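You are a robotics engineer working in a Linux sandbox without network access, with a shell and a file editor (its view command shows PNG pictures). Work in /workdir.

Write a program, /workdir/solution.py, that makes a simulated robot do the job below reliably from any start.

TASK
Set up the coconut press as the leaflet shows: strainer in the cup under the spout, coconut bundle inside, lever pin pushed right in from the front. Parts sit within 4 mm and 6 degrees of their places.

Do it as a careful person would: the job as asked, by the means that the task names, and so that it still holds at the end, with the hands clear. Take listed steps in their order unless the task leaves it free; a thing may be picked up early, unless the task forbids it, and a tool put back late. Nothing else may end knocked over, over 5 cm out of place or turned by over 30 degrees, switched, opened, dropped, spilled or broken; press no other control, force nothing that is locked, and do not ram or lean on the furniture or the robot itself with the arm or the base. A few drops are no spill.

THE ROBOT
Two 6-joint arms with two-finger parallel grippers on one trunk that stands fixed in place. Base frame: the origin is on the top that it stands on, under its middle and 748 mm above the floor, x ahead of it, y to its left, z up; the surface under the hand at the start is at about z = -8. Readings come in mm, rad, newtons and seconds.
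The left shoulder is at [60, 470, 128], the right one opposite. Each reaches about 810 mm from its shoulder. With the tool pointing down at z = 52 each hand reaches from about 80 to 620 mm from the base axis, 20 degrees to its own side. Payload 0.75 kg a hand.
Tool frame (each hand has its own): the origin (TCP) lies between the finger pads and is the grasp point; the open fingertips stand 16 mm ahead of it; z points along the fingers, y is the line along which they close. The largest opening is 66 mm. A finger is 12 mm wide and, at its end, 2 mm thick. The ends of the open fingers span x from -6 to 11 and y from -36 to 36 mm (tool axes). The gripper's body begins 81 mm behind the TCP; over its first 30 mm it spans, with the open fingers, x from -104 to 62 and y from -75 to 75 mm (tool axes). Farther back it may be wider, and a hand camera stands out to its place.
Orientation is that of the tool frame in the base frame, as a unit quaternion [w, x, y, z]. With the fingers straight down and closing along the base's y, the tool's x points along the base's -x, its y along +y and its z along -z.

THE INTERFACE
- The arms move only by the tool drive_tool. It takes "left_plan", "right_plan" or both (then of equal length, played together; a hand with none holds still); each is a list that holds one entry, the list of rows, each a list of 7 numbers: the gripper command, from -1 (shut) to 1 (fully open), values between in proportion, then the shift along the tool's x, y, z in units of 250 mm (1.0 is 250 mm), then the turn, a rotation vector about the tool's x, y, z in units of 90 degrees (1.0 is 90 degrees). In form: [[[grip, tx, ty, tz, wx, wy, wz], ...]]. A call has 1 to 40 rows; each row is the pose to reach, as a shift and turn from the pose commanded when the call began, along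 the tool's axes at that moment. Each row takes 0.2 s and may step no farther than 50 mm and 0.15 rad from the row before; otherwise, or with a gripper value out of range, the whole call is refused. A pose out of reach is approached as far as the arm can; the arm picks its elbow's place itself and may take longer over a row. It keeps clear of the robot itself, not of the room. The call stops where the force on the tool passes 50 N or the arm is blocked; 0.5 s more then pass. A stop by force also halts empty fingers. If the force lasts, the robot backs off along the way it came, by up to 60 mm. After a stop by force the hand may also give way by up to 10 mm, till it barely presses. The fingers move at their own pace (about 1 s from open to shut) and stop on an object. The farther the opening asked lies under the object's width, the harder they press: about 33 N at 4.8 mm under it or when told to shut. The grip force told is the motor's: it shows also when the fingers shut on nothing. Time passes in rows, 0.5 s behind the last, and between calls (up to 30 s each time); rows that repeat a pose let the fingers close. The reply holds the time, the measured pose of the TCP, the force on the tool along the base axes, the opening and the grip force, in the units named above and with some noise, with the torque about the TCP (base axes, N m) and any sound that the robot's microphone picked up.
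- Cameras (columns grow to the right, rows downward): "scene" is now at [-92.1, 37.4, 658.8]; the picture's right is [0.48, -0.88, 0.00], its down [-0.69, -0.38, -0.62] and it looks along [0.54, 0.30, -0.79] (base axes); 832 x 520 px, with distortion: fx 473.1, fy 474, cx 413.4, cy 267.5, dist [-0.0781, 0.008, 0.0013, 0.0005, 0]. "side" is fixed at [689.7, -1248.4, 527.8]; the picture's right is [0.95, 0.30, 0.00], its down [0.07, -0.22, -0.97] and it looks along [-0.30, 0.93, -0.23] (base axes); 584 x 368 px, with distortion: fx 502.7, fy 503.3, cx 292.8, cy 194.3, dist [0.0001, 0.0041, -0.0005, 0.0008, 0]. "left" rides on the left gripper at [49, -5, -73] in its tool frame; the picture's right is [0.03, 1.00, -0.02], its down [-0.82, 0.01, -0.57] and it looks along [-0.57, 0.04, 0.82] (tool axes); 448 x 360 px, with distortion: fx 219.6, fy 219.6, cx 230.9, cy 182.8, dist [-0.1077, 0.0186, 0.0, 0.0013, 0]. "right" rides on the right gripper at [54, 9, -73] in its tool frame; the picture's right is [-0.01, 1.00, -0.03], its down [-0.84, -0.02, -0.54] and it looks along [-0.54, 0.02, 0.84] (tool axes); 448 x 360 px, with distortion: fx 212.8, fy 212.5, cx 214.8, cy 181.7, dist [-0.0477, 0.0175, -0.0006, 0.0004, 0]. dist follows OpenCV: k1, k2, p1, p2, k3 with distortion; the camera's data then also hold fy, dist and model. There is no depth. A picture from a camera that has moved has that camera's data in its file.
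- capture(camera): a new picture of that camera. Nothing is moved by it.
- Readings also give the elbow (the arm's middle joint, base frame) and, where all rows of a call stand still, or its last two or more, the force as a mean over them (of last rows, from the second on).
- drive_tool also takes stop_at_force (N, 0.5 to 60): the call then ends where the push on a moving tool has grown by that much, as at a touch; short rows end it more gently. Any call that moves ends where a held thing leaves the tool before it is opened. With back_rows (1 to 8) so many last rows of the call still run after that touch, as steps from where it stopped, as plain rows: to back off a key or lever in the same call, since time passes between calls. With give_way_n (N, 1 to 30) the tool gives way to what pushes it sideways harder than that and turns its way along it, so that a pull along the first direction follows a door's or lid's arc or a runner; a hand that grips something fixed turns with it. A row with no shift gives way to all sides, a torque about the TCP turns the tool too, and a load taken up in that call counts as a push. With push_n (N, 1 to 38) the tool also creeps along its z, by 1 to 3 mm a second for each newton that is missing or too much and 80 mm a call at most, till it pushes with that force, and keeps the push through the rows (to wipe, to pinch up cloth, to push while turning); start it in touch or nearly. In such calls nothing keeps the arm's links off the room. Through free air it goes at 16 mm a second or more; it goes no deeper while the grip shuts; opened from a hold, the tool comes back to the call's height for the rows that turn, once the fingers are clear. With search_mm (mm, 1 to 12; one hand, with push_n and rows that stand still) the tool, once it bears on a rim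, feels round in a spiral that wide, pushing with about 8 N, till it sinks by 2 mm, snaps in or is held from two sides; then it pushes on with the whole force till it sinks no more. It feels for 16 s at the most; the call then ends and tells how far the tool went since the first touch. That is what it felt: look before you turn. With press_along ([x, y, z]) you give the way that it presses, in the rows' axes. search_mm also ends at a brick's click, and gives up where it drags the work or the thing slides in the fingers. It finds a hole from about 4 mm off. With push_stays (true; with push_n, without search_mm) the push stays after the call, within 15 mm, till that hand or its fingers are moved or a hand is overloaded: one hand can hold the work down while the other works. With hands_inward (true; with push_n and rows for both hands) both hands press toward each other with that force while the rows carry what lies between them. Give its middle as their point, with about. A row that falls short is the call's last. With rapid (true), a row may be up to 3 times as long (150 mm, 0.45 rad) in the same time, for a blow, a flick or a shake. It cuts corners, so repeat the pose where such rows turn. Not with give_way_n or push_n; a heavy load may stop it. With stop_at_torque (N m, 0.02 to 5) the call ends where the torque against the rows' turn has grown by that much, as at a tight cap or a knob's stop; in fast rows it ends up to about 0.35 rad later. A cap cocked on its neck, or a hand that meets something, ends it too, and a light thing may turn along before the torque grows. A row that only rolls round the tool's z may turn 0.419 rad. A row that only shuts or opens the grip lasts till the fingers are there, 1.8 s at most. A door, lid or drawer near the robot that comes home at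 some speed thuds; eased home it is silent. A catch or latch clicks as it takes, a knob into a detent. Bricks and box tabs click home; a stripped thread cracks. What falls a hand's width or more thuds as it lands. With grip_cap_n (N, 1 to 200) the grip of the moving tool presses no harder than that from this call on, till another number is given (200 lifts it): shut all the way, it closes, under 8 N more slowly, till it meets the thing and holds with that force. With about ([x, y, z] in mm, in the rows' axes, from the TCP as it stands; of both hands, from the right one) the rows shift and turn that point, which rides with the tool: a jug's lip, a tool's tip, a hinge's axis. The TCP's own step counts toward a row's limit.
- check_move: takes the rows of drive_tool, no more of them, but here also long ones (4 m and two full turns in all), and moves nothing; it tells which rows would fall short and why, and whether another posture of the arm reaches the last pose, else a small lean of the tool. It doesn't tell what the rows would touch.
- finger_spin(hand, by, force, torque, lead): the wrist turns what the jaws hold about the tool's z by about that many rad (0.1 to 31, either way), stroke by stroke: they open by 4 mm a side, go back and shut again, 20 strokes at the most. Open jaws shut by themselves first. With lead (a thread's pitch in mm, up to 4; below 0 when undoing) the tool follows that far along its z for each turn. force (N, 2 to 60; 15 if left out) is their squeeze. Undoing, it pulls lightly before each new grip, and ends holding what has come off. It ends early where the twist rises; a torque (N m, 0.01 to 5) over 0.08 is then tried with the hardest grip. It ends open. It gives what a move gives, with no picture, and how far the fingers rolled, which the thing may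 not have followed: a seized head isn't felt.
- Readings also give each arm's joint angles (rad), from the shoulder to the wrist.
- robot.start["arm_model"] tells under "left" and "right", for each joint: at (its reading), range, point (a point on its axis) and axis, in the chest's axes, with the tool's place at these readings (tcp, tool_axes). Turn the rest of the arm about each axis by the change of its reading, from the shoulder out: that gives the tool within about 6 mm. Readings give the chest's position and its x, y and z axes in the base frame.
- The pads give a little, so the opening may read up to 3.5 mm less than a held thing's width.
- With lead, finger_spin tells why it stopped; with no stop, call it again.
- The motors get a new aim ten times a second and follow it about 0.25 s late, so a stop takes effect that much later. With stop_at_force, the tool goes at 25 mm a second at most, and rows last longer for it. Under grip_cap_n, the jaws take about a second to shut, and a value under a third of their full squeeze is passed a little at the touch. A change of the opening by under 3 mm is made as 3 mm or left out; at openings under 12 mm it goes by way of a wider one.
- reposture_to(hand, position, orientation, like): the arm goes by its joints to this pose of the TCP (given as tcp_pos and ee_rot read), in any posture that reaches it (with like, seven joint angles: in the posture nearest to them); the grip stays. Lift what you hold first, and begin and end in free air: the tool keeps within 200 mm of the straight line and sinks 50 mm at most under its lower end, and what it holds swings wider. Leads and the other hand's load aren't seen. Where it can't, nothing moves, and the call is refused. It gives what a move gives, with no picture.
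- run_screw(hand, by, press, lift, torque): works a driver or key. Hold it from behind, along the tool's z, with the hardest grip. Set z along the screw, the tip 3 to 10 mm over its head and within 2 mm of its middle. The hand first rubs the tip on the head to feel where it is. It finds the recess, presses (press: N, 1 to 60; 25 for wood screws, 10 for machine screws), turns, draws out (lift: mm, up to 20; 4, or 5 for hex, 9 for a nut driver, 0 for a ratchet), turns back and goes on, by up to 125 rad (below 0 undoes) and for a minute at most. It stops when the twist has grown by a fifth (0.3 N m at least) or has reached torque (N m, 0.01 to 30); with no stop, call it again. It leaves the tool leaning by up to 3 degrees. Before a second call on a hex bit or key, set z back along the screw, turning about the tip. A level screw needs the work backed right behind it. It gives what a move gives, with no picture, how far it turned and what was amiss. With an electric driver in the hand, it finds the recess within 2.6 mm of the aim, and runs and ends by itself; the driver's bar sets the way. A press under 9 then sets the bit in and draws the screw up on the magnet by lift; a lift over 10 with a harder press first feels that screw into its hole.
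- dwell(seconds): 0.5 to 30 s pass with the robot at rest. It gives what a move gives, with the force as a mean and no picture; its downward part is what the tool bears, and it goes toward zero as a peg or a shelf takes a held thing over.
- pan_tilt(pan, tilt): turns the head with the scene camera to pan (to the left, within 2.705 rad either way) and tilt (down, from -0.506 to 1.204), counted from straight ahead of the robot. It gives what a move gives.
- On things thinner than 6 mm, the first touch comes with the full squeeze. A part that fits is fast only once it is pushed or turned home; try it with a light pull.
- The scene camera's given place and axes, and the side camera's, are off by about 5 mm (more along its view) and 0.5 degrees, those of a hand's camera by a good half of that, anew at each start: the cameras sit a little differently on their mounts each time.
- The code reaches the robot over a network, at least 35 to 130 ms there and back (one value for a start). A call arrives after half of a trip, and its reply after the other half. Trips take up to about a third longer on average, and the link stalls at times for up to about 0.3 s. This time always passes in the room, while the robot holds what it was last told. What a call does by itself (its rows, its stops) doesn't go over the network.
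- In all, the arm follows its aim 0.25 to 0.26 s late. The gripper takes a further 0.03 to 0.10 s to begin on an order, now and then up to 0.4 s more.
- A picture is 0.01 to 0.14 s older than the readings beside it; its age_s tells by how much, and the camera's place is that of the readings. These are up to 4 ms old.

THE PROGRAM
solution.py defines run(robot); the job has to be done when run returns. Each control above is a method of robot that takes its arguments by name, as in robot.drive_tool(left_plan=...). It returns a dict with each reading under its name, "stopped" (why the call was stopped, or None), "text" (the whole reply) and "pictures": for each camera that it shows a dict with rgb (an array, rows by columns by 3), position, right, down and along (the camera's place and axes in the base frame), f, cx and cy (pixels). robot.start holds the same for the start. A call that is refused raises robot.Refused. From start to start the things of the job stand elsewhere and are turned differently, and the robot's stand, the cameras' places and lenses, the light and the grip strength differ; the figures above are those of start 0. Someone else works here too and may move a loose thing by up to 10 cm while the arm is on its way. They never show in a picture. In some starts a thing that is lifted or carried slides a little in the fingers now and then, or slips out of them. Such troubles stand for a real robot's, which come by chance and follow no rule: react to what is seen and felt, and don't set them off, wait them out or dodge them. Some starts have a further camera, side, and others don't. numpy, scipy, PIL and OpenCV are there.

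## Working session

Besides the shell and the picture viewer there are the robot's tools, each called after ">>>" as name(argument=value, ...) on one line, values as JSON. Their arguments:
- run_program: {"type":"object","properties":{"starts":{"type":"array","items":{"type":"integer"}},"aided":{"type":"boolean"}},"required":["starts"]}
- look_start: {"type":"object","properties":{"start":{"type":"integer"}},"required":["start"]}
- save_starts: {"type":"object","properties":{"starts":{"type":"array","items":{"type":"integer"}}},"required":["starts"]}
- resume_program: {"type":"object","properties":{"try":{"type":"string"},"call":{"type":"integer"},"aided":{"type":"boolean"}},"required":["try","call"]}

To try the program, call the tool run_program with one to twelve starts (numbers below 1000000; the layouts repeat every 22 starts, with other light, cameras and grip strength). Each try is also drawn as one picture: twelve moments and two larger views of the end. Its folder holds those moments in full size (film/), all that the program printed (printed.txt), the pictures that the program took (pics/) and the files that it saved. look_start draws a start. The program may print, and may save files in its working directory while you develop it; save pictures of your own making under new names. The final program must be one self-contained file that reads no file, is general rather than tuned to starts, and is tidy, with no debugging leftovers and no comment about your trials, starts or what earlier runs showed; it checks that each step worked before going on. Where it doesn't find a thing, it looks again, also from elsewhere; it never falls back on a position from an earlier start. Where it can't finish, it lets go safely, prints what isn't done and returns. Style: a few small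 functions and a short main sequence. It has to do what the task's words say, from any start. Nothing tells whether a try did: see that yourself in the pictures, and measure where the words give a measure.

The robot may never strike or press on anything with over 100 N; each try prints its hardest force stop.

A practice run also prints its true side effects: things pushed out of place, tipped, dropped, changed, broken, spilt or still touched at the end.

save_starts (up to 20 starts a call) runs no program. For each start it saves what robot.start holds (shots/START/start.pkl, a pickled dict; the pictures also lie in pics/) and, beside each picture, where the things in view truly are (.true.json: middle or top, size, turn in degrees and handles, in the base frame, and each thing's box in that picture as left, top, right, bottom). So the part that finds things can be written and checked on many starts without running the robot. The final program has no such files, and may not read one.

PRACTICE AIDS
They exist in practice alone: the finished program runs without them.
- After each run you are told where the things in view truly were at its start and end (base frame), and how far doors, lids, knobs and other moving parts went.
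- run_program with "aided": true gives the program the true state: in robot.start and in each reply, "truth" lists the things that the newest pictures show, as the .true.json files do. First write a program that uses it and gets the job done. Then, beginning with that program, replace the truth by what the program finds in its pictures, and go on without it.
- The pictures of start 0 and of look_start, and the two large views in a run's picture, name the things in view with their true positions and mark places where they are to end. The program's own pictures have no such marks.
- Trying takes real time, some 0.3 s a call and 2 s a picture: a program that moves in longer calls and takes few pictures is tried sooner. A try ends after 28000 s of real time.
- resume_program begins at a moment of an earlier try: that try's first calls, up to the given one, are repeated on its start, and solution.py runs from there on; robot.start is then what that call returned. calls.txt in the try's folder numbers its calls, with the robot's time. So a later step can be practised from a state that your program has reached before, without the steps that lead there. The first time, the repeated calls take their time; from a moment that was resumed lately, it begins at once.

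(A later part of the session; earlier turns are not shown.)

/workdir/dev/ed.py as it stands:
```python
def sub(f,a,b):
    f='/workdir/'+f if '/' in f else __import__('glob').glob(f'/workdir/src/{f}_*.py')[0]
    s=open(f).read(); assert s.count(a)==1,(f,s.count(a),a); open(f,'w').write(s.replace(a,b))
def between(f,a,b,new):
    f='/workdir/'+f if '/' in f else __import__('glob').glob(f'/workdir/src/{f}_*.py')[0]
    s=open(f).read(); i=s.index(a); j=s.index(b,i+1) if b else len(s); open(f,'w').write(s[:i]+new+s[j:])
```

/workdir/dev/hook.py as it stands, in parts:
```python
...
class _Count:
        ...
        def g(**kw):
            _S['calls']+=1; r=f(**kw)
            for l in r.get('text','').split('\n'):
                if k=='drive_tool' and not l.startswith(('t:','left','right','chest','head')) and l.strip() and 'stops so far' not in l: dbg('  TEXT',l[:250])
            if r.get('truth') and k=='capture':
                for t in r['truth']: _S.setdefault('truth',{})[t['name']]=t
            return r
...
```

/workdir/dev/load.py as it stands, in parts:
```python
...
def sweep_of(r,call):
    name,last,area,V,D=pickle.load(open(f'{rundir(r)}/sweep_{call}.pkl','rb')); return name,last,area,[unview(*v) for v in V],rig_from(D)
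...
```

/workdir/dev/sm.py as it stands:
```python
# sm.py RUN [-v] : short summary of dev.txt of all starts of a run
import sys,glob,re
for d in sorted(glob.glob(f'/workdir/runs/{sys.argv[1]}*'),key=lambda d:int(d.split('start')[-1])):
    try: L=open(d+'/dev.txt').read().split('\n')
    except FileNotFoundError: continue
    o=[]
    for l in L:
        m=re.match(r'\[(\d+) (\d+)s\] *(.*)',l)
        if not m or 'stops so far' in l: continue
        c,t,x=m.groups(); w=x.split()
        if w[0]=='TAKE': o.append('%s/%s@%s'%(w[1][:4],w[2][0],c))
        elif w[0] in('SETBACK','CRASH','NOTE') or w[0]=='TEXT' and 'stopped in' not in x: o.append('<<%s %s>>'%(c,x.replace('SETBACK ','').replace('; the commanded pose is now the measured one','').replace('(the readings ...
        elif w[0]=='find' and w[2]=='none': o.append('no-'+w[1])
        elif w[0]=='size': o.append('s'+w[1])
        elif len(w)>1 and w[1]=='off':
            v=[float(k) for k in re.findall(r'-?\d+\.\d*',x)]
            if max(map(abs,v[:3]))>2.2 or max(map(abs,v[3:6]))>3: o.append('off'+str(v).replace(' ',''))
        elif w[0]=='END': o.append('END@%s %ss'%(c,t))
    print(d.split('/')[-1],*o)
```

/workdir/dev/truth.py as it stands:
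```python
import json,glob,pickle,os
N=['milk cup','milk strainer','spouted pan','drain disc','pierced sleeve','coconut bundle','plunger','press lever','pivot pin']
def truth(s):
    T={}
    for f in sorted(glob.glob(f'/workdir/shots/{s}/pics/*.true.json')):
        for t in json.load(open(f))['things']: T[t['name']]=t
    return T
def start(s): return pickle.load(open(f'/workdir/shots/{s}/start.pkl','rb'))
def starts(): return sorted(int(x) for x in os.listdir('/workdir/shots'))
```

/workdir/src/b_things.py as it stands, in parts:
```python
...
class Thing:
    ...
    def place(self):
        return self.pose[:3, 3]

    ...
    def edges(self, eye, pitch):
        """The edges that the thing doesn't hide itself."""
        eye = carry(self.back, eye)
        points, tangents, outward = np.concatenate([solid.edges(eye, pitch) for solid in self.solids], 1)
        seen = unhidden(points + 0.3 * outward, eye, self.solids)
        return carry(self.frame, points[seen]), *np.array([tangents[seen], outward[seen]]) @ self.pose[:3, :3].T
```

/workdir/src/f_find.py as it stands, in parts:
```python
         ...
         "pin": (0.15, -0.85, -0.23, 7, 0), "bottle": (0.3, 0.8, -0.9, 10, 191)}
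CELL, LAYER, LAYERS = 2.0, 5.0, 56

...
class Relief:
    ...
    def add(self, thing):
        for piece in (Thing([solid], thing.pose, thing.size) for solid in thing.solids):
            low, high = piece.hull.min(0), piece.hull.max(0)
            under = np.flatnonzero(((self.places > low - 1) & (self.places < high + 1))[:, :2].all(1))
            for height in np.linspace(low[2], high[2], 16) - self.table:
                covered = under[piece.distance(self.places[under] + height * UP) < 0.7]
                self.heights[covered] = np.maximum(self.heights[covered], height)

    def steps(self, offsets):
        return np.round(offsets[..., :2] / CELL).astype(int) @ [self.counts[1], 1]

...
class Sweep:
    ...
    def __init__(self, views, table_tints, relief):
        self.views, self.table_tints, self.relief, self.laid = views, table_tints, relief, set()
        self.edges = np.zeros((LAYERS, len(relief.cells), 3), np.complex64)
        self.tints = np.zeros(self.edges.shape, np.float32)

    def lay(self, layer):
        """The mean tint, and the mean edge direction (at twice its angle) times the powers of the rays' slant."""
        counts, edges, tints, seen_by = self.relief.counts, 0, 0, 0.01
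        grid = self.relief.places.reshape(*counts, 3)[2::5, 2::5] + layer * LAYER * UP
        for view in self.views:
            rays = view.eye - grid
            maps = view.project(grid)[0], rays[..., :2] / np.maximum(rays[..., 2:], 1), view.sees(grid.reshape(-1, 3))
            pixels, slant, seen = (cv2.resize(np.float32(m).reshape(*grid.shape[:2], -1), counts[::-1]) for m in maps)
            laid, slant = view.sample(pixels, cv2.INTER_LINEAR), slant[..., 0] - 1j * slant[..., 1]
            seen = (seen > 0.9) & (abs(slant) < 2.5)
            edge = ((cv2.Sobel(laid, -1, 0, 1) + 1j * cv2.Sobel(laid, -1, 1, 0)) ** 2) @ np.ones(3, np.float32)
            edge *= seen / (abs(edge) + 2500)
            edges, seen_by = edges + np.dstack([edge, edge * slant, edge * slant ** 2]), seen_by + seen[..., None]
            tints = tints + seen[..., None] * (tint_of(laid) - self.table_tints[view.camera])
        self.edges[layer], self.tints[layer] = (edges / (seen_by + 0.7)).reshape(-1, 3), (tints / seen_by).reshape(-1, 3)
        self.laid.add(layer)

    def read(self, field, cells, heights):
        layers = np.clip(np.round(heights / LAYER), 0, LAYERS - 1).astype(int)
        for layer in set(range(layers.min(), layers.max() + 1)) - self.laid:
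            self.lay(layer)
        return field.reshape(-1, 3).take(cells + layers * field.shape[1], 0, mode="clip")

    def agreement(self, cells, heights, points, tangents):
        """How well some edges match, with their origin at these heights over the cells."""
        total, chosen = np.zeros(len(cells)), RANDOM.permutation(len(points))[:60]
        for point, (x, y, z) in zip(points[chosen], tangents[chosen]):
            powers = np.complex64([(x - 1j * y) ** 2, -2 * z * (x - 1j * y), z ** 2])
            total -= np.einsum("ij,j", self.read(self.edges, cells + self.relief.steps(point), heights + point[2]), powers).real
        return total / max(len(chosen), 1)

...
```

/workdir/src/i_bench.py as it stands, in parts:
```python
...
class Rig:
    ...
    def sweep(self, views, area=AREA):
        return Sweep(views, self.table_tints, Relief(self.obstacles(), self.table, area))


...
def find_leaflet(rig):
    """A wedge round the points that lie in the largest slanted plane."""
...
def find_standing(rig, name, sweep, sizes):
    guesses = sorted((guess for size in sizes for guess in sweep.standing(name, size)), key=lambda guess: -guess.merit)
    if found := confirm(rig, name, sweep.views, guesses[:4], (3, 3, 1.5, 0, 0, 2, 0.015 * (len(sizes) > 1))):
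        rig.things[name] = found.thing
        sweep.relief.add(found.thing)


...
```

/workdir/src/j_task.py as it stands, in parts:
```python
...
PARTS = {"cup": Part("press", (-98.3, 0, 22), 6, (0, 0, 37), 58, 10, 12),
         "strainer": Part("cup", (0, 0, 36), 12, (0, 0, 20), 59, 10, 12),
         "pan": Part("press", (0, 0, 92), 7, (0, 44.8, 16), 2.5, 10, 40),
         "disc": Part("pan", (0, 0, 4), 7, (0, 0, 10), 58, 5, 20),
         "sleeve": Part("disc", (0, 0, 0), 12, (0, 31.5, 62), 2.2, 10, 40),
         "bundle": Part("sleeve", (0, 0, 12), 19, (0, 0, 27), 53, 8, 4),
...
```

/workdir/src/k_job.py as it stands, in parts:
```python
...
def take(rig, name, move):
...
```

>>> run_program(starts=[114,115,116,117,118,119,120,121,122], aided=true)

```text
start 114: the program ran to its end; ended at 660 s after 485 calls; force stops 0; side effects: none; picture: runs/023_start114/film.png
truly, at the start (base frame, mm): milk cup middle [168.0, 338.0, 22.0], turned -88.0 degrees; milk strainer middle [324.0, 493.0, 10.0], turned -126.0 degrees; spouted pan middle [334.0, 382.0, 9.0], turned -105.0 degrees; drain disc middle [451.0, 93.0, 4.0], turned 77.0 degrees; pierced sleeve middle [437.0, 217.0, 35.0], turned -128.0 degrees; coconut bundle middle [290.0, -64.0, 18.0], turned -78.0 degrees; plunger middle [470.0, 400.0, 25.0], turned 71.0 degrees; press lever middle [245.0, 149.0, 12.0], turned -95.0 degrees; pivot pin middle [368.0, -99.0, 7.0], turned -92.0 degrees; powder drawer middle [249.0, -379.0, 22.0], turned -77.0 degrees; clamp plate middle [423.0, -562.0, 14.0], turned -111.0 degrees; plate rest middle [423.0, -562.0, 4.0], turned -111.0 degrees; copper hopper middle [468.0, -325.0, 25.0], turned -110.0 degrees; spacer middle [171.0, -297.0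, 13.0], turned -138.0 degrees; spacer middle [274.0, -239.0, 13.0], turned -133.0 degrees; picture leaflet middle [601.0, -552.0, 128.0], turned -91.0 degrees
truly, at the end (base frame, mm): milk cup middle [332.0, 230.0, 44.0], turned -90.0 degrees; milk strainer middle [333.0, 230.0, 67.0], turned 129.0 degrees; spouted pan middle [331.0, 154.0, 100.0], turned -92.0 degrees; drain disc middle [330.0, 132.0, 99.0], turned 88.0 degrees; pierced sleeve middle [329.0, 131.0, 130.0], turned 156.0 degrees; coconut bundle middle [327.0, 129.0, 125.0], turned -4.0 degrees; plunger middle [329.0, 130.0, 172.0], turned 22.0 degrees; press lever middle [329.0, 156.0, 213.0], turned -90.0 degrees; pivot pin middle [321.0, 35.0, 213.0], turned -91.0 degrees; woven tray middle [192.0, 736.0, 11.0], turned -91.0 degrees; powder drawer middle [249.0, -379.0, 22.0], turned -77.0 degrees; clamp plate middle [423.0, -562.0, 14.0], turned -111.0 degrees; plate rest middle [423.0, -562.0, 4.0], turned -111.0 degrees; drip plate middle [426.0, 685.0, 6.0], turned -55.0 degrees; coffee cup middle [393.0, 818.0, 34.0], turned -80.0 degrees; spacer middle [171.0, -297.0, 13.0], turned -138.0 degrees

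start 115: the program ran to its end; ended at 650 s after 435 calls; force stops 0; side effects: none; picture: runs/023_start115/film.png
truly, at the start (base frame, mm): milk cup middle [207.0, 378.0, 23.0], turned -97.0 degrees; milk strainer middle [224.0, 518.0, 11.0], turned -55.0 degrees; spouted pan middle [23.0, 205.0, 10.0], turned 113.0 degrees; drain disc middle [468.0, 192.0, 5.0], turned 56.0 degrees; pierced sleeve middle [472.0, -77.0, 37.0], turned 133.0 degrees; coconut bundle middle [236.0, 4.0, 19.0], turned -39.0 degrees; plunger middle [336.0, 498.0, 27.0], turned 75.0 degrees; press lever middle [212.0, 207.0, 13.0], turned -94.0 degrees; pivot pin middle [478.0, 15.0, 9.0], turned -63.0 degrees; powder drawer middle [318.0, -283.0, 21.0], turned -118.0 degrees; copper hopper middle [482.0, -298.0, 26.0], turned -72.0 degrees; clamp plate middle [538.0, -482.0, 15.0], turned -74.0 degrees; plate rest middle [538.0, -482.0, 5.0], turned -74.0 degrees; picture leaflet middle [613.0, 225.0, 129.0], turned -83.0 degrees; spacer middle [239.0, -201.0, 13.0], turned -85.0 degrees; washing-up liquid middle [529.0, 589.0, 100.0], turned 18.0 degrees
truly, at the end (base frame, mm): milk cup middle [327.0, 297.0, 45.0], turned -105.0 degrees; milk strainer middle [328.0, 297.0, 69.0], turned -107.0 degrees; spouted pan middle [337.0, 219.0, 103.0], turned -83.0 degrees; drain disc middle [340.0, 198.0, 102.0], turned 63.0 degrees; pierced sleeve middle [338.0, 198.0, 133.0], turned -118.0 degrees; coconut bundle middle [337.0, 201.0, 128.0], turned 64.0 degrees; plunger middle [337.0, 198.0, 175.0], turned 37.0 degrees; press lever middle [336.0, 221.0, 217.0], turned -83.0 degrees; pivot pin middle [343.0, 99.0, 217.0], turned -82.0 degrees; drip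 plate middle [368.0, 747.0, 7.0], turned -93.0 degrees; woven tray middle [116.0, 791.0, 11.0], turned -74.0 degrees; washing-up liquid middle [529.0, 589.0, 100.0], turned 18.0 degrees; coffee cup middle [284.0, 877.0, 31.0], turned -52.0 degrees; powder drawer middle [318.0, -283.0, 21.0], turned -118.0 degrees; clamp plate middle [538.0, -482.0, 15.0], turned -74.0 degrees; plate rest middle [538.0, -482.0, 5.0], turned -74.0 degrees

start 116: the program ran to its end; ended at 686 s after 485 calls; force stops 0; side effects: none; picture: runs/023_start116/film.png
truly, at the start (base frame, mm): milk cup middle [165.0, 252.0, 22.0], turned -112.0 degrees; milk strainer middle [261.0, 474.0, 11.0], turned -78.0 degrees; spouted pan middle [396.0, 400.0, 10.0], turned -129.0 degrees; drain disc middle [230.0, 353.0, 6.0], turned 70.0 degrees; pierced sleeve middle [600.0, 476.0, 35.0], turned -6.0 degrees; coconut bundle middle [312.0, -119.0, 19.0], turned -125.0 degrees; plunger middle [456.0, 67.0, 26.0], turned -162.0 degrees; press lever middle [239.0, 144.0, 13.0], turned -93.0 degrees; pivot pin middle [409.0, -53.0, 9.0], turned -71.0 degrees; powder drawer middle [243.0, -362.0, 22.0], turned -46.0 degrees; clamp plate middle [443.0, -486.0, 16.0], turned -87.0 degrees; plate rest middle [443.0, -486.0, 6.0], turned -87.0 degrees; copper hopper middle [450.0, -302.0, 28.0], turned -76.0 degrees; wing nut middle [297.0, -255.0, 11.0], turned -96.0 degrees; picture leaflet middle [595.0, -569.0, 133.0], turned -95.0 degrees; spacer middle [195.0, -254.0, 15.0], turned -62.0 degrees
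truly, at the end (base frame, mm): milk cup middle [381.0, 223.0, 43.0], turned 152.0 degrees; milk strainer middle [382.0, 222.0, 65.0], turned -132.0 degrees; spouted pan middle [374.0, 153.0, 96.0], turned -95.0 degrees; drain disc middle [373.0, 134.0, 95.0], turned 22.0 degrees; pierced sleeve middle [372.0, 135.0, 124.0], turned -26.0 degrees; coconut bundle middle [372.0, 138.0, 119.0], turned -127.0 degrees; plunger middle [372.0, 136.0, 163.0], turned -166.0 degrees; press lever middle [374.0, 155.0, 201.0], turned -94.0 degrees; pivot pin middle [358.0, 42.0, 202.0], turned -96.0 degrees; powder drawer middle [243.0, -362.0, 22.0], turned -46.0 degrees; woven tray middle [293.0, 791.0, 12.0], turned -77.0 degrees; clamp plate middle [443.0, -486.0, 16.0], turned -87.0 degrees; plate rest middle [443.0, -486.0, 6.0], turned -87.0 degrees; drip plate middle [475.0, 655.0, 7.0], turned -91.0 degrees; copper hopper middle [450.0, -302.0, 28.0], turned -76.0 degrees; wing nut middle [297.0, -255.0, 11.0], turned -96.0 degrees

start 117: the program ran to its end; ended at 979 s after 653 calls; force stops 0; side effects: none; picture: runs/023_start117/film.png
truly, at the start (base frame, mm): milk cup middle [252.0, 308.0, 14.0], turned -103.0 degrees; milk strainer middle [170.0, 367.0, 2.0], turned -140.0 degrees; spouted pan middle [376.0, 394.0, 1.0], turned -96.0 degrees; drain disc middle [382.0, 275.0, -4.0], turned -44.0 degrees; pierced sleeve middle [515.0, 457.0, 27.0], turned -30.0 degrees; coconut bundle middle [172.0, -86.0, 10.0], turned -98.0 degrees; plunger middle [346.0, -113.0, 17.0], turned 101.0 degrees; press lever middle [275.0, 115.0, 4.0], turned -93.0 degrees; pivot pin middle [455.0, -145.0, 0.0], turned -72.0 degrees; powder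 drawer middle [253.0, -409.0, 14.0], turned -112.0 degrees; copper hopper middle [432.0, -425.0, 20.0], turned -55.0 degrees; clamp plate middle [416.0, -566.0, 7.0], turned -96.0 degrees; plate rest middle [416.0, -566.0, -3.0], turned -96.0 degrees; wing nut middle [283.0, -304.0, 1.0], turned -136.0 degrees; wing nut middle [359.0, -281.0, 1.0], turned -89.0 degrees; picture leaflet middle [570.0, -614.0, 120.0], turned -96.0 degrees
truly, at the end (base frame, mm): milk cup middle [374.0, 187.0, 35.0], turned 161.0 degrees; milk strainer middle [374.0, 188.0, 58.0], turned -173.0 degrees; spouted pan middle [367.0, 114.0, 89.0], turned -95.0 degrees; drain disc middle [364.0, 94.0, 88.0], turned -20.0 degrees; pierced sleeve middle [363.0, 95.0, 119.0], turned -30.0 degrees; coconut bundle middle [360.0, 95.0, 113.0], turned -21.0 degrees; plunger middle [363.0, 95.0, 159.0], turned -66.0 degrees; press lever middle [367.0, 115.0, 199.0], turned -96.0 degrees; pivot pin middle [347.0, 0.0, 199.0], turned -96.0 degrees; woven tray middle [288.0, 719.0, 3.0], turned -99.0 degrees; powder drawer middle [253.0, -409.0, 14.0], turned -112.0 degrees; copper hopper middle [432.0, -425.0, 20.0], turned -55.0 degrees; clamp plate middle [416.0, -566.0, 7.0], turned -96.0 degrees; plate rest middle [416.0, -566.0, -3.0], turned -96.0 degrees; wing nut middle [283.0, -304.0, 1.0], turned -136.0 degrees; drip plate middle [478.0, 655.0, -2.0], turned -81.0 degrees
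Setback: the cup is not where it should be
Setback: the left arm was stopped: stopped in row 7 (left hand): the held thing left the tool; the commanded pose is now the measured one
Setback: the pan is not in the fingers

start 118: the program did not end by itself; ended at 68 s after 36 calls; force stops 0; side effects: none; picture: runs/023_start118/film.png
truly, at the start (base frame, mm): milk cup middle [92.0, 329.0, 18.0], turned 134.0 degrees; milk strainer middle [214.0, 469.0, 6.0], turned -90.0 degrees; spouted pan middle [336.0, 341.0, 5.0], turned -110.0 degrees; drain disc middle [345.0, 514.0, 0.0], turned 0.0 degrees; pierced sleeve middle [39.0, -122.0, 30.0], turned -161.0 degrees; coconut bundle middle [210.0, -87.0, 14.0], turned -110.0 degrees; plunger middle [471.0, 401.0, 21.0], turned -125.0 degrees; press lever middle [126.0, 105.0, 8.0], turned -92.0 degrees; pivot pin middle [308.0, -73.0, 4.0], turned -60.0 degrees; powder drawer middle [266.0, -375.0, 17.0], turned -88.0 degrees; clamp plate middle [438.0, -530.0, 10.0], turned -87.0 degrees; plate rest middle [438.0, -530.0, 0.0], turned -87.0 degrees; spacer middle [185.0, -330.0, 9.0], turned -100.0 degrees; copper hopper middle [456.0, -319.0, 25.0], turned -53.0 degrees; wing nut middle [249.0, -271.0, 6.0], turned -95.0 degrees; picture leaflet middle [598.0, -551.0, 121.0], turned -87.0 degrees
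truly, at the end (base frame, mm): milk cup middle [92.0, 329.0, 18.0], turned 134.0 degrees; milk strainer middle [214.0, 469.0, 6.0], turned -90.0 degrees; spouted pan middle [336.0, 341.0, 5.0], turned -110.0 degrees; drain disc middle [345.0, 514.0, 0.0], turned 0.0 degrees; pierced sleeve middle [39.0, -122.0, 30.0], turned -161.0 degrees; coconut bundle middle [210.0, -87.0, 14.0], turned -110.0 degrees; plunger middle [471.0, 401.0, 21.0], turned -125.0 degrees; press lever middle [126.0, 105.0, 8.0], turned -92.0 degrees; pivot pin middle [308.0, -73.0, 4.0], turned -60.0 degrees; drip plate middle [315.0, 673.0, 3.0], turned -51.0 degrees; powder drawer middle [266.0, -375.0, 17.0], turned -88.0 degrees; coffee cup middle [286.0, 804.0, 30.0], turned -43.0 degrees; clamp plate middle [438.0, -530.0, 10.0], turned -87.0 degrees; woven tray middle [97.0, 721.0, 8.0], turned -82.0 degrees; plate rest middle [438.0, -530.0, 0.0], turned -87.0 degrees; spacer middle [185.0, -330.0, 9.0], turned -100.0 degrees

start 119: the program ran to its end; ended at 797 s after 564 calls; force stops 0; side effects: none; picture: runs/023_start119/film.png
truly, at the start (base frame, mm): milk cup middle [243.0, 381.0, 21.0], turned -67.0 degrees; milk strainer middle [314.0, 520.0, 9.0], turned -98.0 degrees; spouted pan middle [434.0, 506.0, 8.0], turned -156.0 degrees; drain disc middle [208.0, 553.0, 3.0], turned -159.0 degrees; pierced sleeve middle [503.0, -103.0, 34.0], turned 85.0 degrees; coconut bundle middle [264.0, -61.0, 17.0], turned 29.0 degrees; plunger middle [347.0, 384.0, 24.0], turned -16.0 degrees; press lever middle [200.0, 210.0, 11.0], turned -77.0 degrees; pivot pin middle [393.0, -111.0, 7.0], turned -103.0 degrees; powder drawer middle [300.0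, -333.0, 20.0], turned -108.0 degrees; washing-up liquid middle [169.0, -268.0, 98.0], turned 47.0 degrees; clamp plate middle [446.0, -489.0, 14.0], turned -94.0 degrees; plate rest middle [446.0, -489.0, 3.0], turned -94.0 degrees; copper hopper middle [450.0, -326.0, 24.0], turned -77.0 degrees; picture leaflet middle [602.0, -529.0, 124.0], turned -94.0 degrees; spacer middle [247.0, -229.0, 12.0], turned -59.0 degrees
truly, at the end (base frame, mm): milk cup middle [369.0, 264.0, 43.0], turned -161.0 degrees; milk strainer middle [370.0, 263.0, 66.0], turned -147.0 degrees; spouted pan middle [363.0, 189.0, 99.0], turned -92.0 degrees; drain disc middle [362.0, 168.0, 98.0], turned 91.0 degrees; pierced sleeve middle [361.0, 169.0, 129.0], turned 79.0 degrees; coconut bundle middle [359.0, 168.0, 124.0], turned 47.0 degrees; plunger middle [361.0, 169.0, 171.0], turned -64.0 degrees; press lever middle [364.0, 190.0, 212.0], turned -93.0 degrees; pivot pin middle [348.0, 69.0, 212.0], turned -88.0 degrees; woven tray middle [250.0, 776.0, 10.0], turned -94.0 degrees; powder drawer middle [300.0, -333.0, 20.0], turned -108.0 degrees; clamp plate middle [446.0, -489.0, 14.0], turned -94.0 degrees; washing-up liquid middle [169.0, -268.0, 98.0], turned 47.0 degrees; plate rest middle [446.0, -489.0, 3.0], turned -94.0 degrees; copper hopper middle [450.0, -326.0, 24.0], turned -77.0 degrees; drip plate middle [475.0, 720.0, 5.0], turned -49.0 degrees

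start 120: the program ran to its end; ended at 724 s after 493 calls; force stops 0; side effects: none; picture: runs/023_start120/film.png
truly, at the start (base frame, mm): milk cup middle [226.0, 358.0, 18.0], turned -28.0 degrees; milk strainer middle [252.0, 507.0, 5.0], turned 135.0 degrees; spouted pan middle [336.0, 443.0, 4.0], turned -102.0 degrees; drain disc middle [435.0, 86.0, -1.0], turned 29.0 degrees; pierced sleeve middle [473.0, -100.0, 32.0], turned 39.0 degrees; coconut bundle middle [289.0, -15.0, 13.0], turned 81.0 degrees; plunger middle [450.0, 515.0, 21.0], turned -65.0 degrees; press lever middle [183.0, 173.0, 7.0], turned -88.0 degrees; pivot pin middle [374.0, -105.0, 2.0], turned -77.0 degrees; clamp plate middle [416.0, -485.0, 8.0], turned -94.0 degrees; powder drawer middle [236.0, -338.0, 17.0], turned -114.0 degrees; plate rest middle [416.0, -485.0, -2.0], turned -94.0 degrees; copper hopper middle [376.0, -312.0, 19.0], turned -52.0 degrees; picture leaflet middle [572.0, -526.0, 131.0], turned -94.0 degrees; wing nut middle [358.0, -231.0, 2.0], turned -120.0 degrees; wing nut middle [293.0, -217.0, 2.0], turned -40.0 degrees
truly, at the end (base frame, mm): milk cup middle [340.0, 275.0, 41.0], turned -122.0 degrees; milk strainer middle [339.0, 276.0, 66.0], turned 86.0 degrees; spouted pan middle [335.0, 192.0, 101.0], turned -93.0 degrees; drain disc middle [334.0, 171.0, 100.0], turned 160.0 degrees; pierced sleeve middle [334.0, 172.0, 134.0], turned 78.0 degrees; coconut bundle middle [332.0, 174.0, 128.0], turned 129.0 degrees; plunger middle [334.0, 171.0, 178.0], turned -114.0 degrees; press lever middle [334.0, 195.0, 223.0], turned -93.0 degrees; pivot pin middle [319.0, 66.0, 223.0], turned -94.0 degrees; clamp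 plate middle [416.0, -485.0, 8.0], turned -94.0 degrees; powder drawer middle [236.0, -338.0, 17.0], turned -114.0 degrees; plate rest middle [416.0, -485.0, -2.0], turned -94.0 degrees; woven tray middle [215.0, 817.0, 5.0], turned -104.0 degrees; drip plate middle [410.0, 709.0, 1.0], turned -58.0 degrees; copper hopper middle [376.0, -312.0, 19.0], turned -52.0 degrees; picture leaflet middle [572.0, -526.0, 131.0], turned -94.0 degrees

start 121: the program ran to its end; ended at 594 s after 423 calls; force stops 0; side effects: none; picture: runs/023_start121/film.png
truly, at the start (base frame, mm): milk cup middle [197.0, 365.0, 14.0], turned -82.0 degrees; milk strainer middle [278.0, 504.0, 3.0], turned -96.0 degrees; spouted pan middle [312.0, 387.0, 2.0], turned -97.0 degrees; drain disc middle [376.0, 252.0, -2.0], turned -180.0 degrees; pierced sleeve middle [314.0, -123.0, 27.0], turned -32.0 degrees; coconut bundle middle [255.0, -40.0, 11.0], turned -108.0 degrees; plunger middle [516.0, 497.0, 18.0], turned -64.0 degrees; press lever middle [144.0, 71.0, 5.0], turned -86.0 degrees; pivot pin middle [395.0, 7.0, 1.0], turned -58.0 degrees; powder drawer middle [261.0, -363.0, 16.0], turned -53.0 degrees; clamp plate middle [484.0, -530.0, 8.0], turned -99.0 degrees; copper hopper middle [482.0, -336.0, 22.0], turned -106.0 degrees; plate rest middle [484.0, -530.0, -2.0], turned -99.0 degrees; spacer middle [247.0, -257.0, 7.0], turned -55.0 degrees; picture leaflet middle [564.0, 218.0, 130.0], turned -85.0 degrees; washing-up liquid middle [494.0, -219.0, 93.0], turned -60.0 degrees
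truly, at the end (base frame, mm): milk cup middle [292.0, 247.0, 35.0], turned -167.0 degrees; milk strainer middle [292.0, 246.0, 57.0], turned -136.0 degrees; spouted pan middle [298.0, 173.0, 88.0], turned -85.0 degrees; drain disc middle [299.0, 153.0, 87.0], turned 124.0 degrees; pierced sleeve middle [301.0, 153.0, 116.0], turned -29.0 degrees; coconut bundle middle [302.0, 156.0, 111.0], turned -179.0 degrees; plunger middle [301.0, 153.0, 155.0], turned 121.0 degrees; press lever middle [298.0, 176.0, 194.0], turned -85.0 degrees; pivot pin middle [300.0, 62.0, 194.0], turned -85.0 degrees; drip plate middle [267.0, 729.0, 0.0], turned -95.0 degrees; powder drawer middle [261.0, -363.0, 16.0], turned -53.0 degrees; coffee cup middle [289.0, 836.0, 26.0], turned -58.0 degrees; woven tray middle [71.0, 757.0, 5.0], turned -82.0 degrees; clamp plate middle [484.0, -530.0, 8.0], turned -99.0 degrees; plate rest middle [484.0, -530.0, -2.0], turned -99.0 degrees; spacer middle [247.0, -257.0, 7.0], turned -55.0 degrees

start 122: the program ran to its end; ended at 607 s after 435 calls; force stops 0; side effects: none; picture: runs/023_start122/film.png
truly, at the start (base frame, mm): milk cup middle [235.0, 367.0, 17.0], turned 176.0 degrees; milk strainer middle [265.0, 497.0, 6.0], turned -132.0 degrees; spouted pan middle [406.0, 420.0, 5.0], turned -79.0 degrees; drain disc middle [403.0, 543.0, 0.0], turned 122.0 degrees; pierced sleeve middle [628.0, 467.0, 30.0], turned -89.0 degrees; coconut bundle middle [226.0, -46.0, 13.0], turned 113.0 degrees; plunger middle [335.0, -119.0, 21.0], turned -79.0 degrees; press lever middle [217.0, 167.0, 7.0], turned -89.0 degrees; pivot pin middle [420.0, -83.0, 3.0], turned -128.0 degrees; clamp plate middle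 [413.0, -485.0, 11.0], turned -94.0 degrees; plate rest middle [413.0, -485.0, 0.0], turned -94.0 degrees; copper hopper middle [398.0, -332.0, 22.0], turned -90.0 degrees; powder drawer middle [209.0, -353.0, 18.0], turned -94.0 degrees; picture leaflet middle [569.0, -527.0, 122.0], turned -94.0 degrees; spacer middle [209.0, -255.0, 8.0], turned -73.0 degrees; wing nut middle [343.0, -237.0, 4.0], turned -129.0 degrees
truly, at the end (base frame, mm): milk cup middle [341.0, 265.0, 38.0], turned 82.0 degrees; milk strainer middle [341.0, 266.0, 61.0], turned 178.0 degrees; spouted pan middle [334.0, 192.0, 93.0], turned -94.0 degrees; drain disc middle [332.0, 172.0, 92.0], turned 162.0 degrees; pierced sleeve middle [331.0, 173.0, 122.0], turned -151.0 degrees; coconut bundle middle [331.0, 176.0, 117.0], turned 64.0 degrees; plunger middle [330.0, 173.0, 162.0], turned -97.0 degrees; press lever middle [335.0, 194.0, 202.0], turned -94.0 degrees; pivot pin middle [320.0, 77.0, 202.0], turned -94.0 degrees; woven tray middle [227.0, 781.0, 7.0], turned -94.0 degrees; clamp plate middle [413.0, -485.0, 11.0], turned -94.0 degrees; powder drawer middle [209.0, -353.0, 18.0], turned -94.0 degrees; plate rest middle [413.0, -485.0, 0.0], turned -94.0 degrees; copper hopper middle [398.0, -332.0, 22.0], turned -90.0 degrees; drip plate middle [454.0, 740.0, 2.0], turned -89.0 degrees; picture leaflet middle [569.0, -527.0, 122.0], turned -94.0 degrees
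```

```bash
cd /workdir && python dev/sm.py 023 | cut -c1-900; grep -h "TRUE" runs/023*/dev.txt | cut -c1-300
```

```text
023_start114 s0.988 cup/l@35 stra/l@69 pan/l@109 disc/l@152 slee/l@196 bund/l@234 off[3.6,-2.0,-0.0,-0.0,-2.5,-0.0] plun/l@282 leve/l@337 leve/l@372 pin/r@423 END@483 96s <<485 NOTE BAD bundle worst 4.9 bundle>>
023_start115 s0.998 cup/l@35 stra/l@71 pan/l@107 disc/l@142 slee/r@172 slee/l@211 bund/l@250 off[-3.3,-1.6,-0.0,-0.0,-0.1,-0.0] plun/l@291 leve/l@330 pin/r@374 END@433 89s <<435 NOTE OK worst 2.9 bundle>>
023_start116 s0.924 cup/l@35 stra/l@74 pan/l@114 disc/l@151 slee/l@190 bund/l@239 off[-2.5,-1.1,0.0,0.0,-0.5,-0.0] plun/l@284 leve/l@329 pin/r@381 <<417 NOTE peck pin>> <<429 NOTE peck pin>> <<445 NOTE peck pin>> off[-2.8,0.3,1.7,-0.0,-1.8,-0.4] END@483 96s <<485 NOTE BAD bundle worst 4.4 bundle>>
023_start117 s0.959 cup/l@35 <<39 cup is not where it should be>> cup/l@56 stra/l@99 stra/l@137 pan/l@177 <<192 left arm was stopped: stopped in row 7 (left hand): held thing left tool>> <<198 pan is not in fingers>> pan/l@215 disc/l@257 slee/l@294 bund/l@338 off[1.0,-3.6,-0.1,0.0,-1.2,-0.0] plun/r@385 plun/l@434 leve/l@477 leve/l@533 pin/r@584 END@651 107s <<653 NOTE BAD bundle worst 4.2 bundle>>
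023_start118
023_start119 no-bottle s0.986 cup/l@35 stra/l@76 pan/l@110 disc/l@146 slee/r@183 slee/l@227 bund/l@264 off[2.0,-2.6,0.0,-0.0,-0.7,0.0] plun/l@309 leve/l@354 <<383 NOTE peck lever>> <<400 NOTE peck lever>> pin/r@431 <<474 NOTE peck pin>> <<497 NOTE peck pin>> <<516 NOTE peck pin>> END@562 94s <<564 NOTE OK worst 2.9 bundle>>
023_start120 s1.053 cup/l@35 stra/l@79 pan/l@115 disc/l@154 slee/r@200 slee/l@252 bund/l@295 off[-1.5,-2.6,-0.0,0.0,-0.9,-0.0] plun/l@345 leve/l@388 pin/r@433 END@491 100s <<493 NOTE OK worst 3.4 bundle>>
023_start121 s0.926 cup/l@35 stra/l@68 pan/l@101 disc/l@139 slee/l@180 bund/l@223 off[-0.5,1.2,-0.0,-0.0,-3.9,0.0] plun/l@269 leve/l@307 pin/r@360 END@421 87s <<423 NOTE OK worst 2.5 bundle>>
023_start122 no-bottle s0.956 cup/l@35 stra/l@75 pan/l@107 disc/l@138 slee/l@175 bund/l@215 plun/l@250 leve/l@296 off[4.7,-1.0,-0.3,0.1,-0.3,0.2] leve/l@342 pin/r@381 END@433 89s <<435 NOTE BAD bundle worst 4.5 bundle>>
[485 96s] TRUE cup(-0.3,-0.6,0.3) stra(-0.4,0.4,-0.4) pan(-0.5,0.4,0.1 y-1) disc(0.8,-0.1,0.1) slee(1.8,-1.1,-0.0) bund(3.8,-3.0,0.4) plun(2.8,-1.0,0.9) leve(-1.3,-1.7,-0.3 y1) pin(-0.9,1.3,-0.3 y0)
[435 89s] TRUE cup(-0.6,0.4,-0.4) stra(-0.5,1.4,-0.4) pan(0.7,0.7,0.6 y-0) disc(0.9,1.1,0.6) slee(0.7,-0.9,0.1) bund(-2.4,-1.5,0.6) plun(0.6,-1.9,0.4) leve(-0.2,-0.0,-0.4 y-0) pin(-0.8,-0.2,-0.4 y1)
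[485 96s] TRUE cup(1.4,0.9,0.1) stra(2.3,1.9,-0.2) pan(0.1,-0.3,0.3 y-0) disc(-0.3,0.2,0.2) slee(-1.2,-0.8,-0.0) bund(-4.2,-1.1,0.1) plun(-2.2,-0.9,0.4) leve(-0.8,-0.5,-1.3 y1) pin(-0.3,0.3,-0.3 y-1)
[653 107s] TRUE cup(0.9,-0.3,0.3) stra(-0.1,-0.4,0.3) pan(0.2,0.7,-0.3 y1) disc(0.3,-0.1,-0.3) slee(-0.6,-1.2,0.5) bund(-0.3,-4.2,-0.3) plun(-0.6,-1.2,0.5) leve(0.4,0.6,-0.5 y0) pin(-0.5,0.8,-0.5 y0)
[564 94s] TRUE cup(0.6,0.6,0.3) stra(1.5,1.7,-0.4) pan(-0.4,-0.3,0.1 y2) disc(-0.1,0.1,0.1) slee(-1.0,-1.0,-0.0) bund(0.1,-2.9,0.4) plun(-1.0,-1.0,0.9) leve(-0.3,0.6,-0.3 y1) pin(0.8,0.7,-0.3 y6)
[493 100s] TRUE cup(-0.3,-0.8,-0.2) stra(-1.2,-1.9,-0.5) pan(1.2,-0.2,-0.4 y1) disc(0.1,0.2,-0.3) slee(-0.9,0.2,0.4) bund(-2.8,-2.0,0.2) plun(0.1,0.2,0.4) leve(-0.4,-1.4,0.2 y1) pin(-0.0,0.9,0.2 y-0)
[423 87s] TRUE cup(-1.7,-0.2,0.1) stra(-0.7,-0.2,-0.2) pan(0.9,-0.4,0.3 y0) disc(1.4,-1.1,0.2) slee(1.6,0.9,-0.0) bund(-1.3,2.2,0.1) plun(1.6,0.9,0.4) leve(-1.0,-0.2,-0.3 y0) pin(-0.7,-0.3,-0.3 y0)
[435 89s] TRUE cup(0.6,2.2,-0.2) stra(-0.4,2.1,-0.1) pan(0.1,-0.3,0.4 y-0) disc(0.2,-1.1,0.3) slee(-0.8,-2.2,0.3) bund(-3.8,-2.4,0.5) plun(-0.7,-3.2,0.5) leve(-0.8,0.5,-0.4 y-0) pin(-0.0,0.3,-0.4 y-0)
```

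```bash
cd /workdir; cat runs/023_start118/dev.txt runs/023_start118/printed.txt | tail -12 | cut -c1-250; tail -3 runs/023_start118/calls.txt; ls -la runs/023_start118; grep -h "bundle tool" runs/023*/dev.txt; dmesg 2>/dev/null | tail -3; free -m
```

```text
[36 4s] calibration 0.28 px, table -5.2 522
34 66.3 s capture
35 67.8 s pan_tilt
36 67.9 s capture
total 11068
drwxr-xr-x  4 agent agent    4096 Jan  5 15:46 .
drwxr-xr-x 53 agent agent    4096 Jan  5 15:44 ..
-rw-r--r--  1 agent agent     691 Jan  1  1970 calls.txt
-rw-r--r--  1 agent agent      44 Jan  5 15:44 dev.txt
drwxr-xr-x  2 agent agent    4096 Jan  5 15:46 film
-rw-r--r--  1 agent agent 1808141 Jan  1  1970 film.png
-rw-r--r--  1 agent agent       0 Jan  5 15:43 fits.pkl
drwxr-xr-x  2 agent agent    4096 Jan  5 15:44 pics
-rw-r--r--  1 agent agent       0 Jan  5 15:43 printed.txt
-rw-r--r--  1 agent agent   83085 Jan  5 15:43 solution.py
-rw-r--r--  1 agent agent 9410530 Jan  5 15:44 sweep_36.pkl
[275 74s] bundle tool x [-1.   0.3  0.1]
[284 74s] bundle tool x [-0.7 -0.7  0.1]
[277 73s] bundle tool x [-0.7 -0.7 -0.3]
[378 83s] bundle tool x [-0.7 -0.7  0. ]
[302 75s] bundle tool x [-0.7 -0.7 -0.2]
[334 85s] bundle tool x [-0.9  0.2  0.3]
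[262 70s] bundle tool x [-0.9 -0.5 -0.2]
[243 69s] bundle tool x [-0.7 -0.7  0.1]
               total        used        free      shared  buff/cache   available
Mem:            3983         351        3477          13         380        3632
Swap:              0           0           0
```

```bash
cd /workdir/dev && cat > t3.py <<'E'
from load import *
import resource
rss=lambda:resource.getrusage(0).ru_maxrss//1024
print('base',rss()); name,last,area,V,g=sweep_of('023_start118',36); print('loaded',rss()); t0=time.time()
sw=g.sweep(V); find_standing(g,'press',sw,(0.93,0.97,1.01,1.05)); print(rss(),len(sw.laid),time.time()-t0)
g.things['leaflet']=find_leaflet(g); sw.relief.add(g.things['leaflet'])
for n in PARTS: find_standing(g,n,sw,[g.size])
find_standing(g,'bottle',sw,[1.0]); print(rss(),len(sw.laid),time.time()-t0,{k:t.place.round().tolist() for k,t in g.things.items()})
E
python t3.py; grep -h "calibration\|size" ../runs/023*/dev.txt | cut -c1-150; ls -la --time-style=full-iso ../runs/023*/sweep_3[56].pkl | cut -c40-
```

```text
base 87
loaded 141
490 28 14.02922797203064
490 36 25.849668979644775 {'press': [280.0, 108.0, -6.0], 'leaflet': [537.0, 99.0, 140.0], 'cup': [95.0, 326.0, -5.0], 'strainer': [218.0, 464.0, -5.0], 'pan': [334.0, 318.0, -5.0], 'disc': [350.0, 509.0, -5.0], 'sleeve': [39.0, -127.0, -4.0], 'bundle': [212.0, -92.0, -5.0], 'plunger': [476.0, 395.0, -5.0], 'lever': [130.0, 164.0, 8.0], 'pin': [290.0, -89.0, 4.0], 'bottle': [636.0, -241.0, -4.0]}
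[35 4s] calibration 0.28 px, table -3.0 431
[35 40s] size 0.988 [array([-1.3, -0.2, -0.5]), array([ 0. ,  0.6, -1.1])]
[35 4s] calibration 0.27 px, table 0.1 562
[35 39s] size 0.998 [array([-1.1,  0.1, -0.2]), array([-1.7,  0.4,  0.6])]
[35 5s] calibration 0.32 px, table -1.6 513
[35 39s] size 0.924 [array([0.2, 0.6, 1.5]), array([ 0.2,  0.2, -0.9])]
[35 5s] calibration 0.29 px, table -8.0 435
[35 39s] size 0.959 [array([-1.8,  0.5, -1.3]), array([ 0.8,  0.9, -1.6])]
[36 4s] calibration 0.28 px, table -5.2 522
[35 4s] calibration 0.28 px, table -3.4 504
[35 39s] size 0.986 [array([-0.4,  1. , -0.1]), array([-0.7, -0.2, -0.6])]
[35 4s] calibration 0.28 px, table -5.7 385
[35 40s] size 1.053 [array([-0. ,  0.7, -0.4]), array([-0.7,  1.1,  0.3])]
[35 5s] calibration 0.24 px, table -8.9 492
[35 38s] size 0.926 [array([0.2, 0.2, 1. ]), array([ 0. , -0.1, -0.7])]
[35 4s] calibration 0.31 px, table -5.0 454
[35 40s] size 0.956 [array([-0.7,  0.5, -0.4]), array([-0.7,  0.1, -0. ])]
1-05 15:45:00.287726040 +0000 ../runs/023_start114/sweep_35.pkl
1-05 15:45:11.437433084 +0000 ../runs/023_start115/sweep_35.pkl
1-05 15:45:12.848460517 +0000 ../runs/023_start116/sweep_35.pkl
1-05 15:45:27.107742655 +0000 ../runs/023_start117/sweep_35.pkl
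1-05 15:44:44.429431793 +0000 ../runs/023_start118/sweep_36.pkl
1-05 15:44:43.673431757 +0000 ../runs/023_start119/sweep_35.pkl
1-05 15:44:43.521431750 +0000 ../runs/023_start120/sweep_35.pkl
1-05 15:45:11.704344882 +0000 ../runs/023_start121/sweep_35.pkl
1-05 15:44:38.749431522 +0000 ../runs/023_start122/sweep_35.pkl
```

```bash
cd /workdir/dev && python - <<'E'
from ed import *
sub('f','''        self.edges = np.zeros((LAYERS, len(relief.cells), 3), np.complex64)
        self.tints = np.zeros(self.edges.shape, np.float32)
''','''        self.edges, self.tints = (np.zeros((LAYERS, len(relief.cells), depth), np.int8) for depth in (6, 3))
''')
sub('f','''        self.edges[layer], self.tints[layer] = (edges / (seen_by + 0.7)).reshape(-1, 3), (tints / seen_by).reshape(-1, 3)
''','''        for field, mean in ((self.edges, np.complex64(edges / (seen_by + 0.7)).view(np.float32)), (self.tints, tints / seen_by)):
            field[layer] = np.clip(np.round(mean / GRAIN), -127, 127).reshape(field.shape[1:])
''')
sub('f','self.relief.counts, 0, 0, 0.01','self.relief.counts, 0, 0, np.float32(0.01)')
sub('f','''return field.reshape(-1, 3).take(cells + layers * field.shape[1], 0, mode="clip")''','''return field.reshape(-1, field.shape[2]).take(cells + layers * field.shape[1], 0, mode="clip") * GRAIN''')
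sub('f','''z ** 2])
            total -= np.einsum("ij,j", self.read(self.edges, cells + self.relief.steps(point), heights + point[2]), powers).real
''','''z ** 2]).conj().view(np.float32)
            total -= np.einsum("ij,j", self.read(self.edges, cells + self.relief.steps(point), heights + point[2]), powers)
''')
sub('f','CELL, LAYER, LAYERS = 2.0, 5.0, 56','CELL, LAYER, LAYERS, GRAIN = 2.0, 5.0, 56, np.float32(0.018)')
E
python t3.py; ls ../runs/023_start115/pics | tail -4; du -sh ../runs; df -h /workdir | tail -1; sed -n '/TAKE bundle/,/bundle off/p' ../runs/023_start115/dev.txt | cut -c1-130
```

```text
base 87
loaded 141
335 28 14.210068225860596
335 36 25.328040599822998 {'press': [280.0, 108.0, -6.0], 'leaflet': [537.0, 99.0, 140.0], 'cup': [95.0, 326.0, -5.0], 'strainer': [218.0, 464.0, -5.0], 'pan': [334.0, 318.0, -5.0], 'disc': [350.0, 509.0, -5.0], 'sleeve': [39.0, -127.0, -4.0], 'bundle': [212.0, -92.0, -5.0], 'plunger': [476.0, 395.0, -5.0], 'lever': [130.0, 164.0, 8.0], 'pin': [290.0, -89.0, 4.0], 'bottle': [636.0, -241.0, -4.0]}
471_right.json
471_right.png
475_scene.json
475_scene.png
2.3G	../runs
/dev/vda        252G  3.9G   78G   5% /
[250 70s] TAKE bundle left effort 3.9 seat tilt 0 [-69.  34.  77.  -0.  70.  65.]
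[253 70s]   fit#74 bundle 0.49 [-0.1 -0.2 -0.   0.  -0.   0. ]
[258 70s]   settle 3 [ 0.2 -0.3  0.2]
[259 70s]   fit#75 bundle 0.48 [0.2 0.2 0.  0.  0.  0. ]
[264 70s]   creep -0.2 -0,-4,9 -2,-1,6 -4,6,-3 9,-2,15 6,-0,-2 F [ 0. -1.  3.]
[265 70s]   shut 47.5 5.3
[267 70s]   fit#76 bundle 0.35 [ 1.  -0.1  0.   0.  -3.6 -0. ]
[270 73s]   fit#77 bundle 0.43 [ 0.  0. -0. -0.  0. -0.]
[270 73s]   fit#78 whole 0.71 [ 0.4 -0.5 -0.7  0.   0.   0. ]
[270 74s]   fit#79 whole 0.69 [0.4 0.5 0.1 0.  0.  0. ]
[271 74s]   settle 1 [ 0.5  0.2 -0.7]
[272 74s]   fit#80 bundle 0.46 [ 0.  0.  0. -0.  0. -0.]
[272 74s]   fit#81 whole 0.71 [ 0.2  0.8 -0.1 -0.  -0.  -0.1]
[272 74s]   fit#82 whole 0.69 [ 0.2  0.3  0.2 -0.  -0.  -0. ]
[276 74s]   settle 4 [-0.1 -0.3  0.3]
[283 74s]   creep 0.0 6,-10,6 -0,-4,25 -1,-4,13 -3,-1,-5 -2,-2,-2 -1,-3,-14 -7,2,0 F [ 6. -6.  0.]
[284 74s]   fit#83 bundle 0.44 [ 0.6  0.2 -0.   0.   2.2  0. ]
[284 74s] bundle tool x [-0.7 -0.7  0.1]
[288 74s]   creep -0.9 0,-1,9 -3,2,-33 -6,3,14 F [-6.  6. -4.]
[291 75s]   fit#84 whole 0.66 [ 0.6 -0.7 -0.3  0.   0.  -0. ]
[291 75s]   fit#85 sleeve 0.67 [-0.8 -0.4  0.  -0.   0.   0. ]
[291 75s]   fit#86 bundle 0.58 [-4.  -2.1 -0.  -0.  -0.1 -0. ]
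[291 75s] bundle off [-3.3 -1.6 -0.  -0.  -0.1 -0. ]
```

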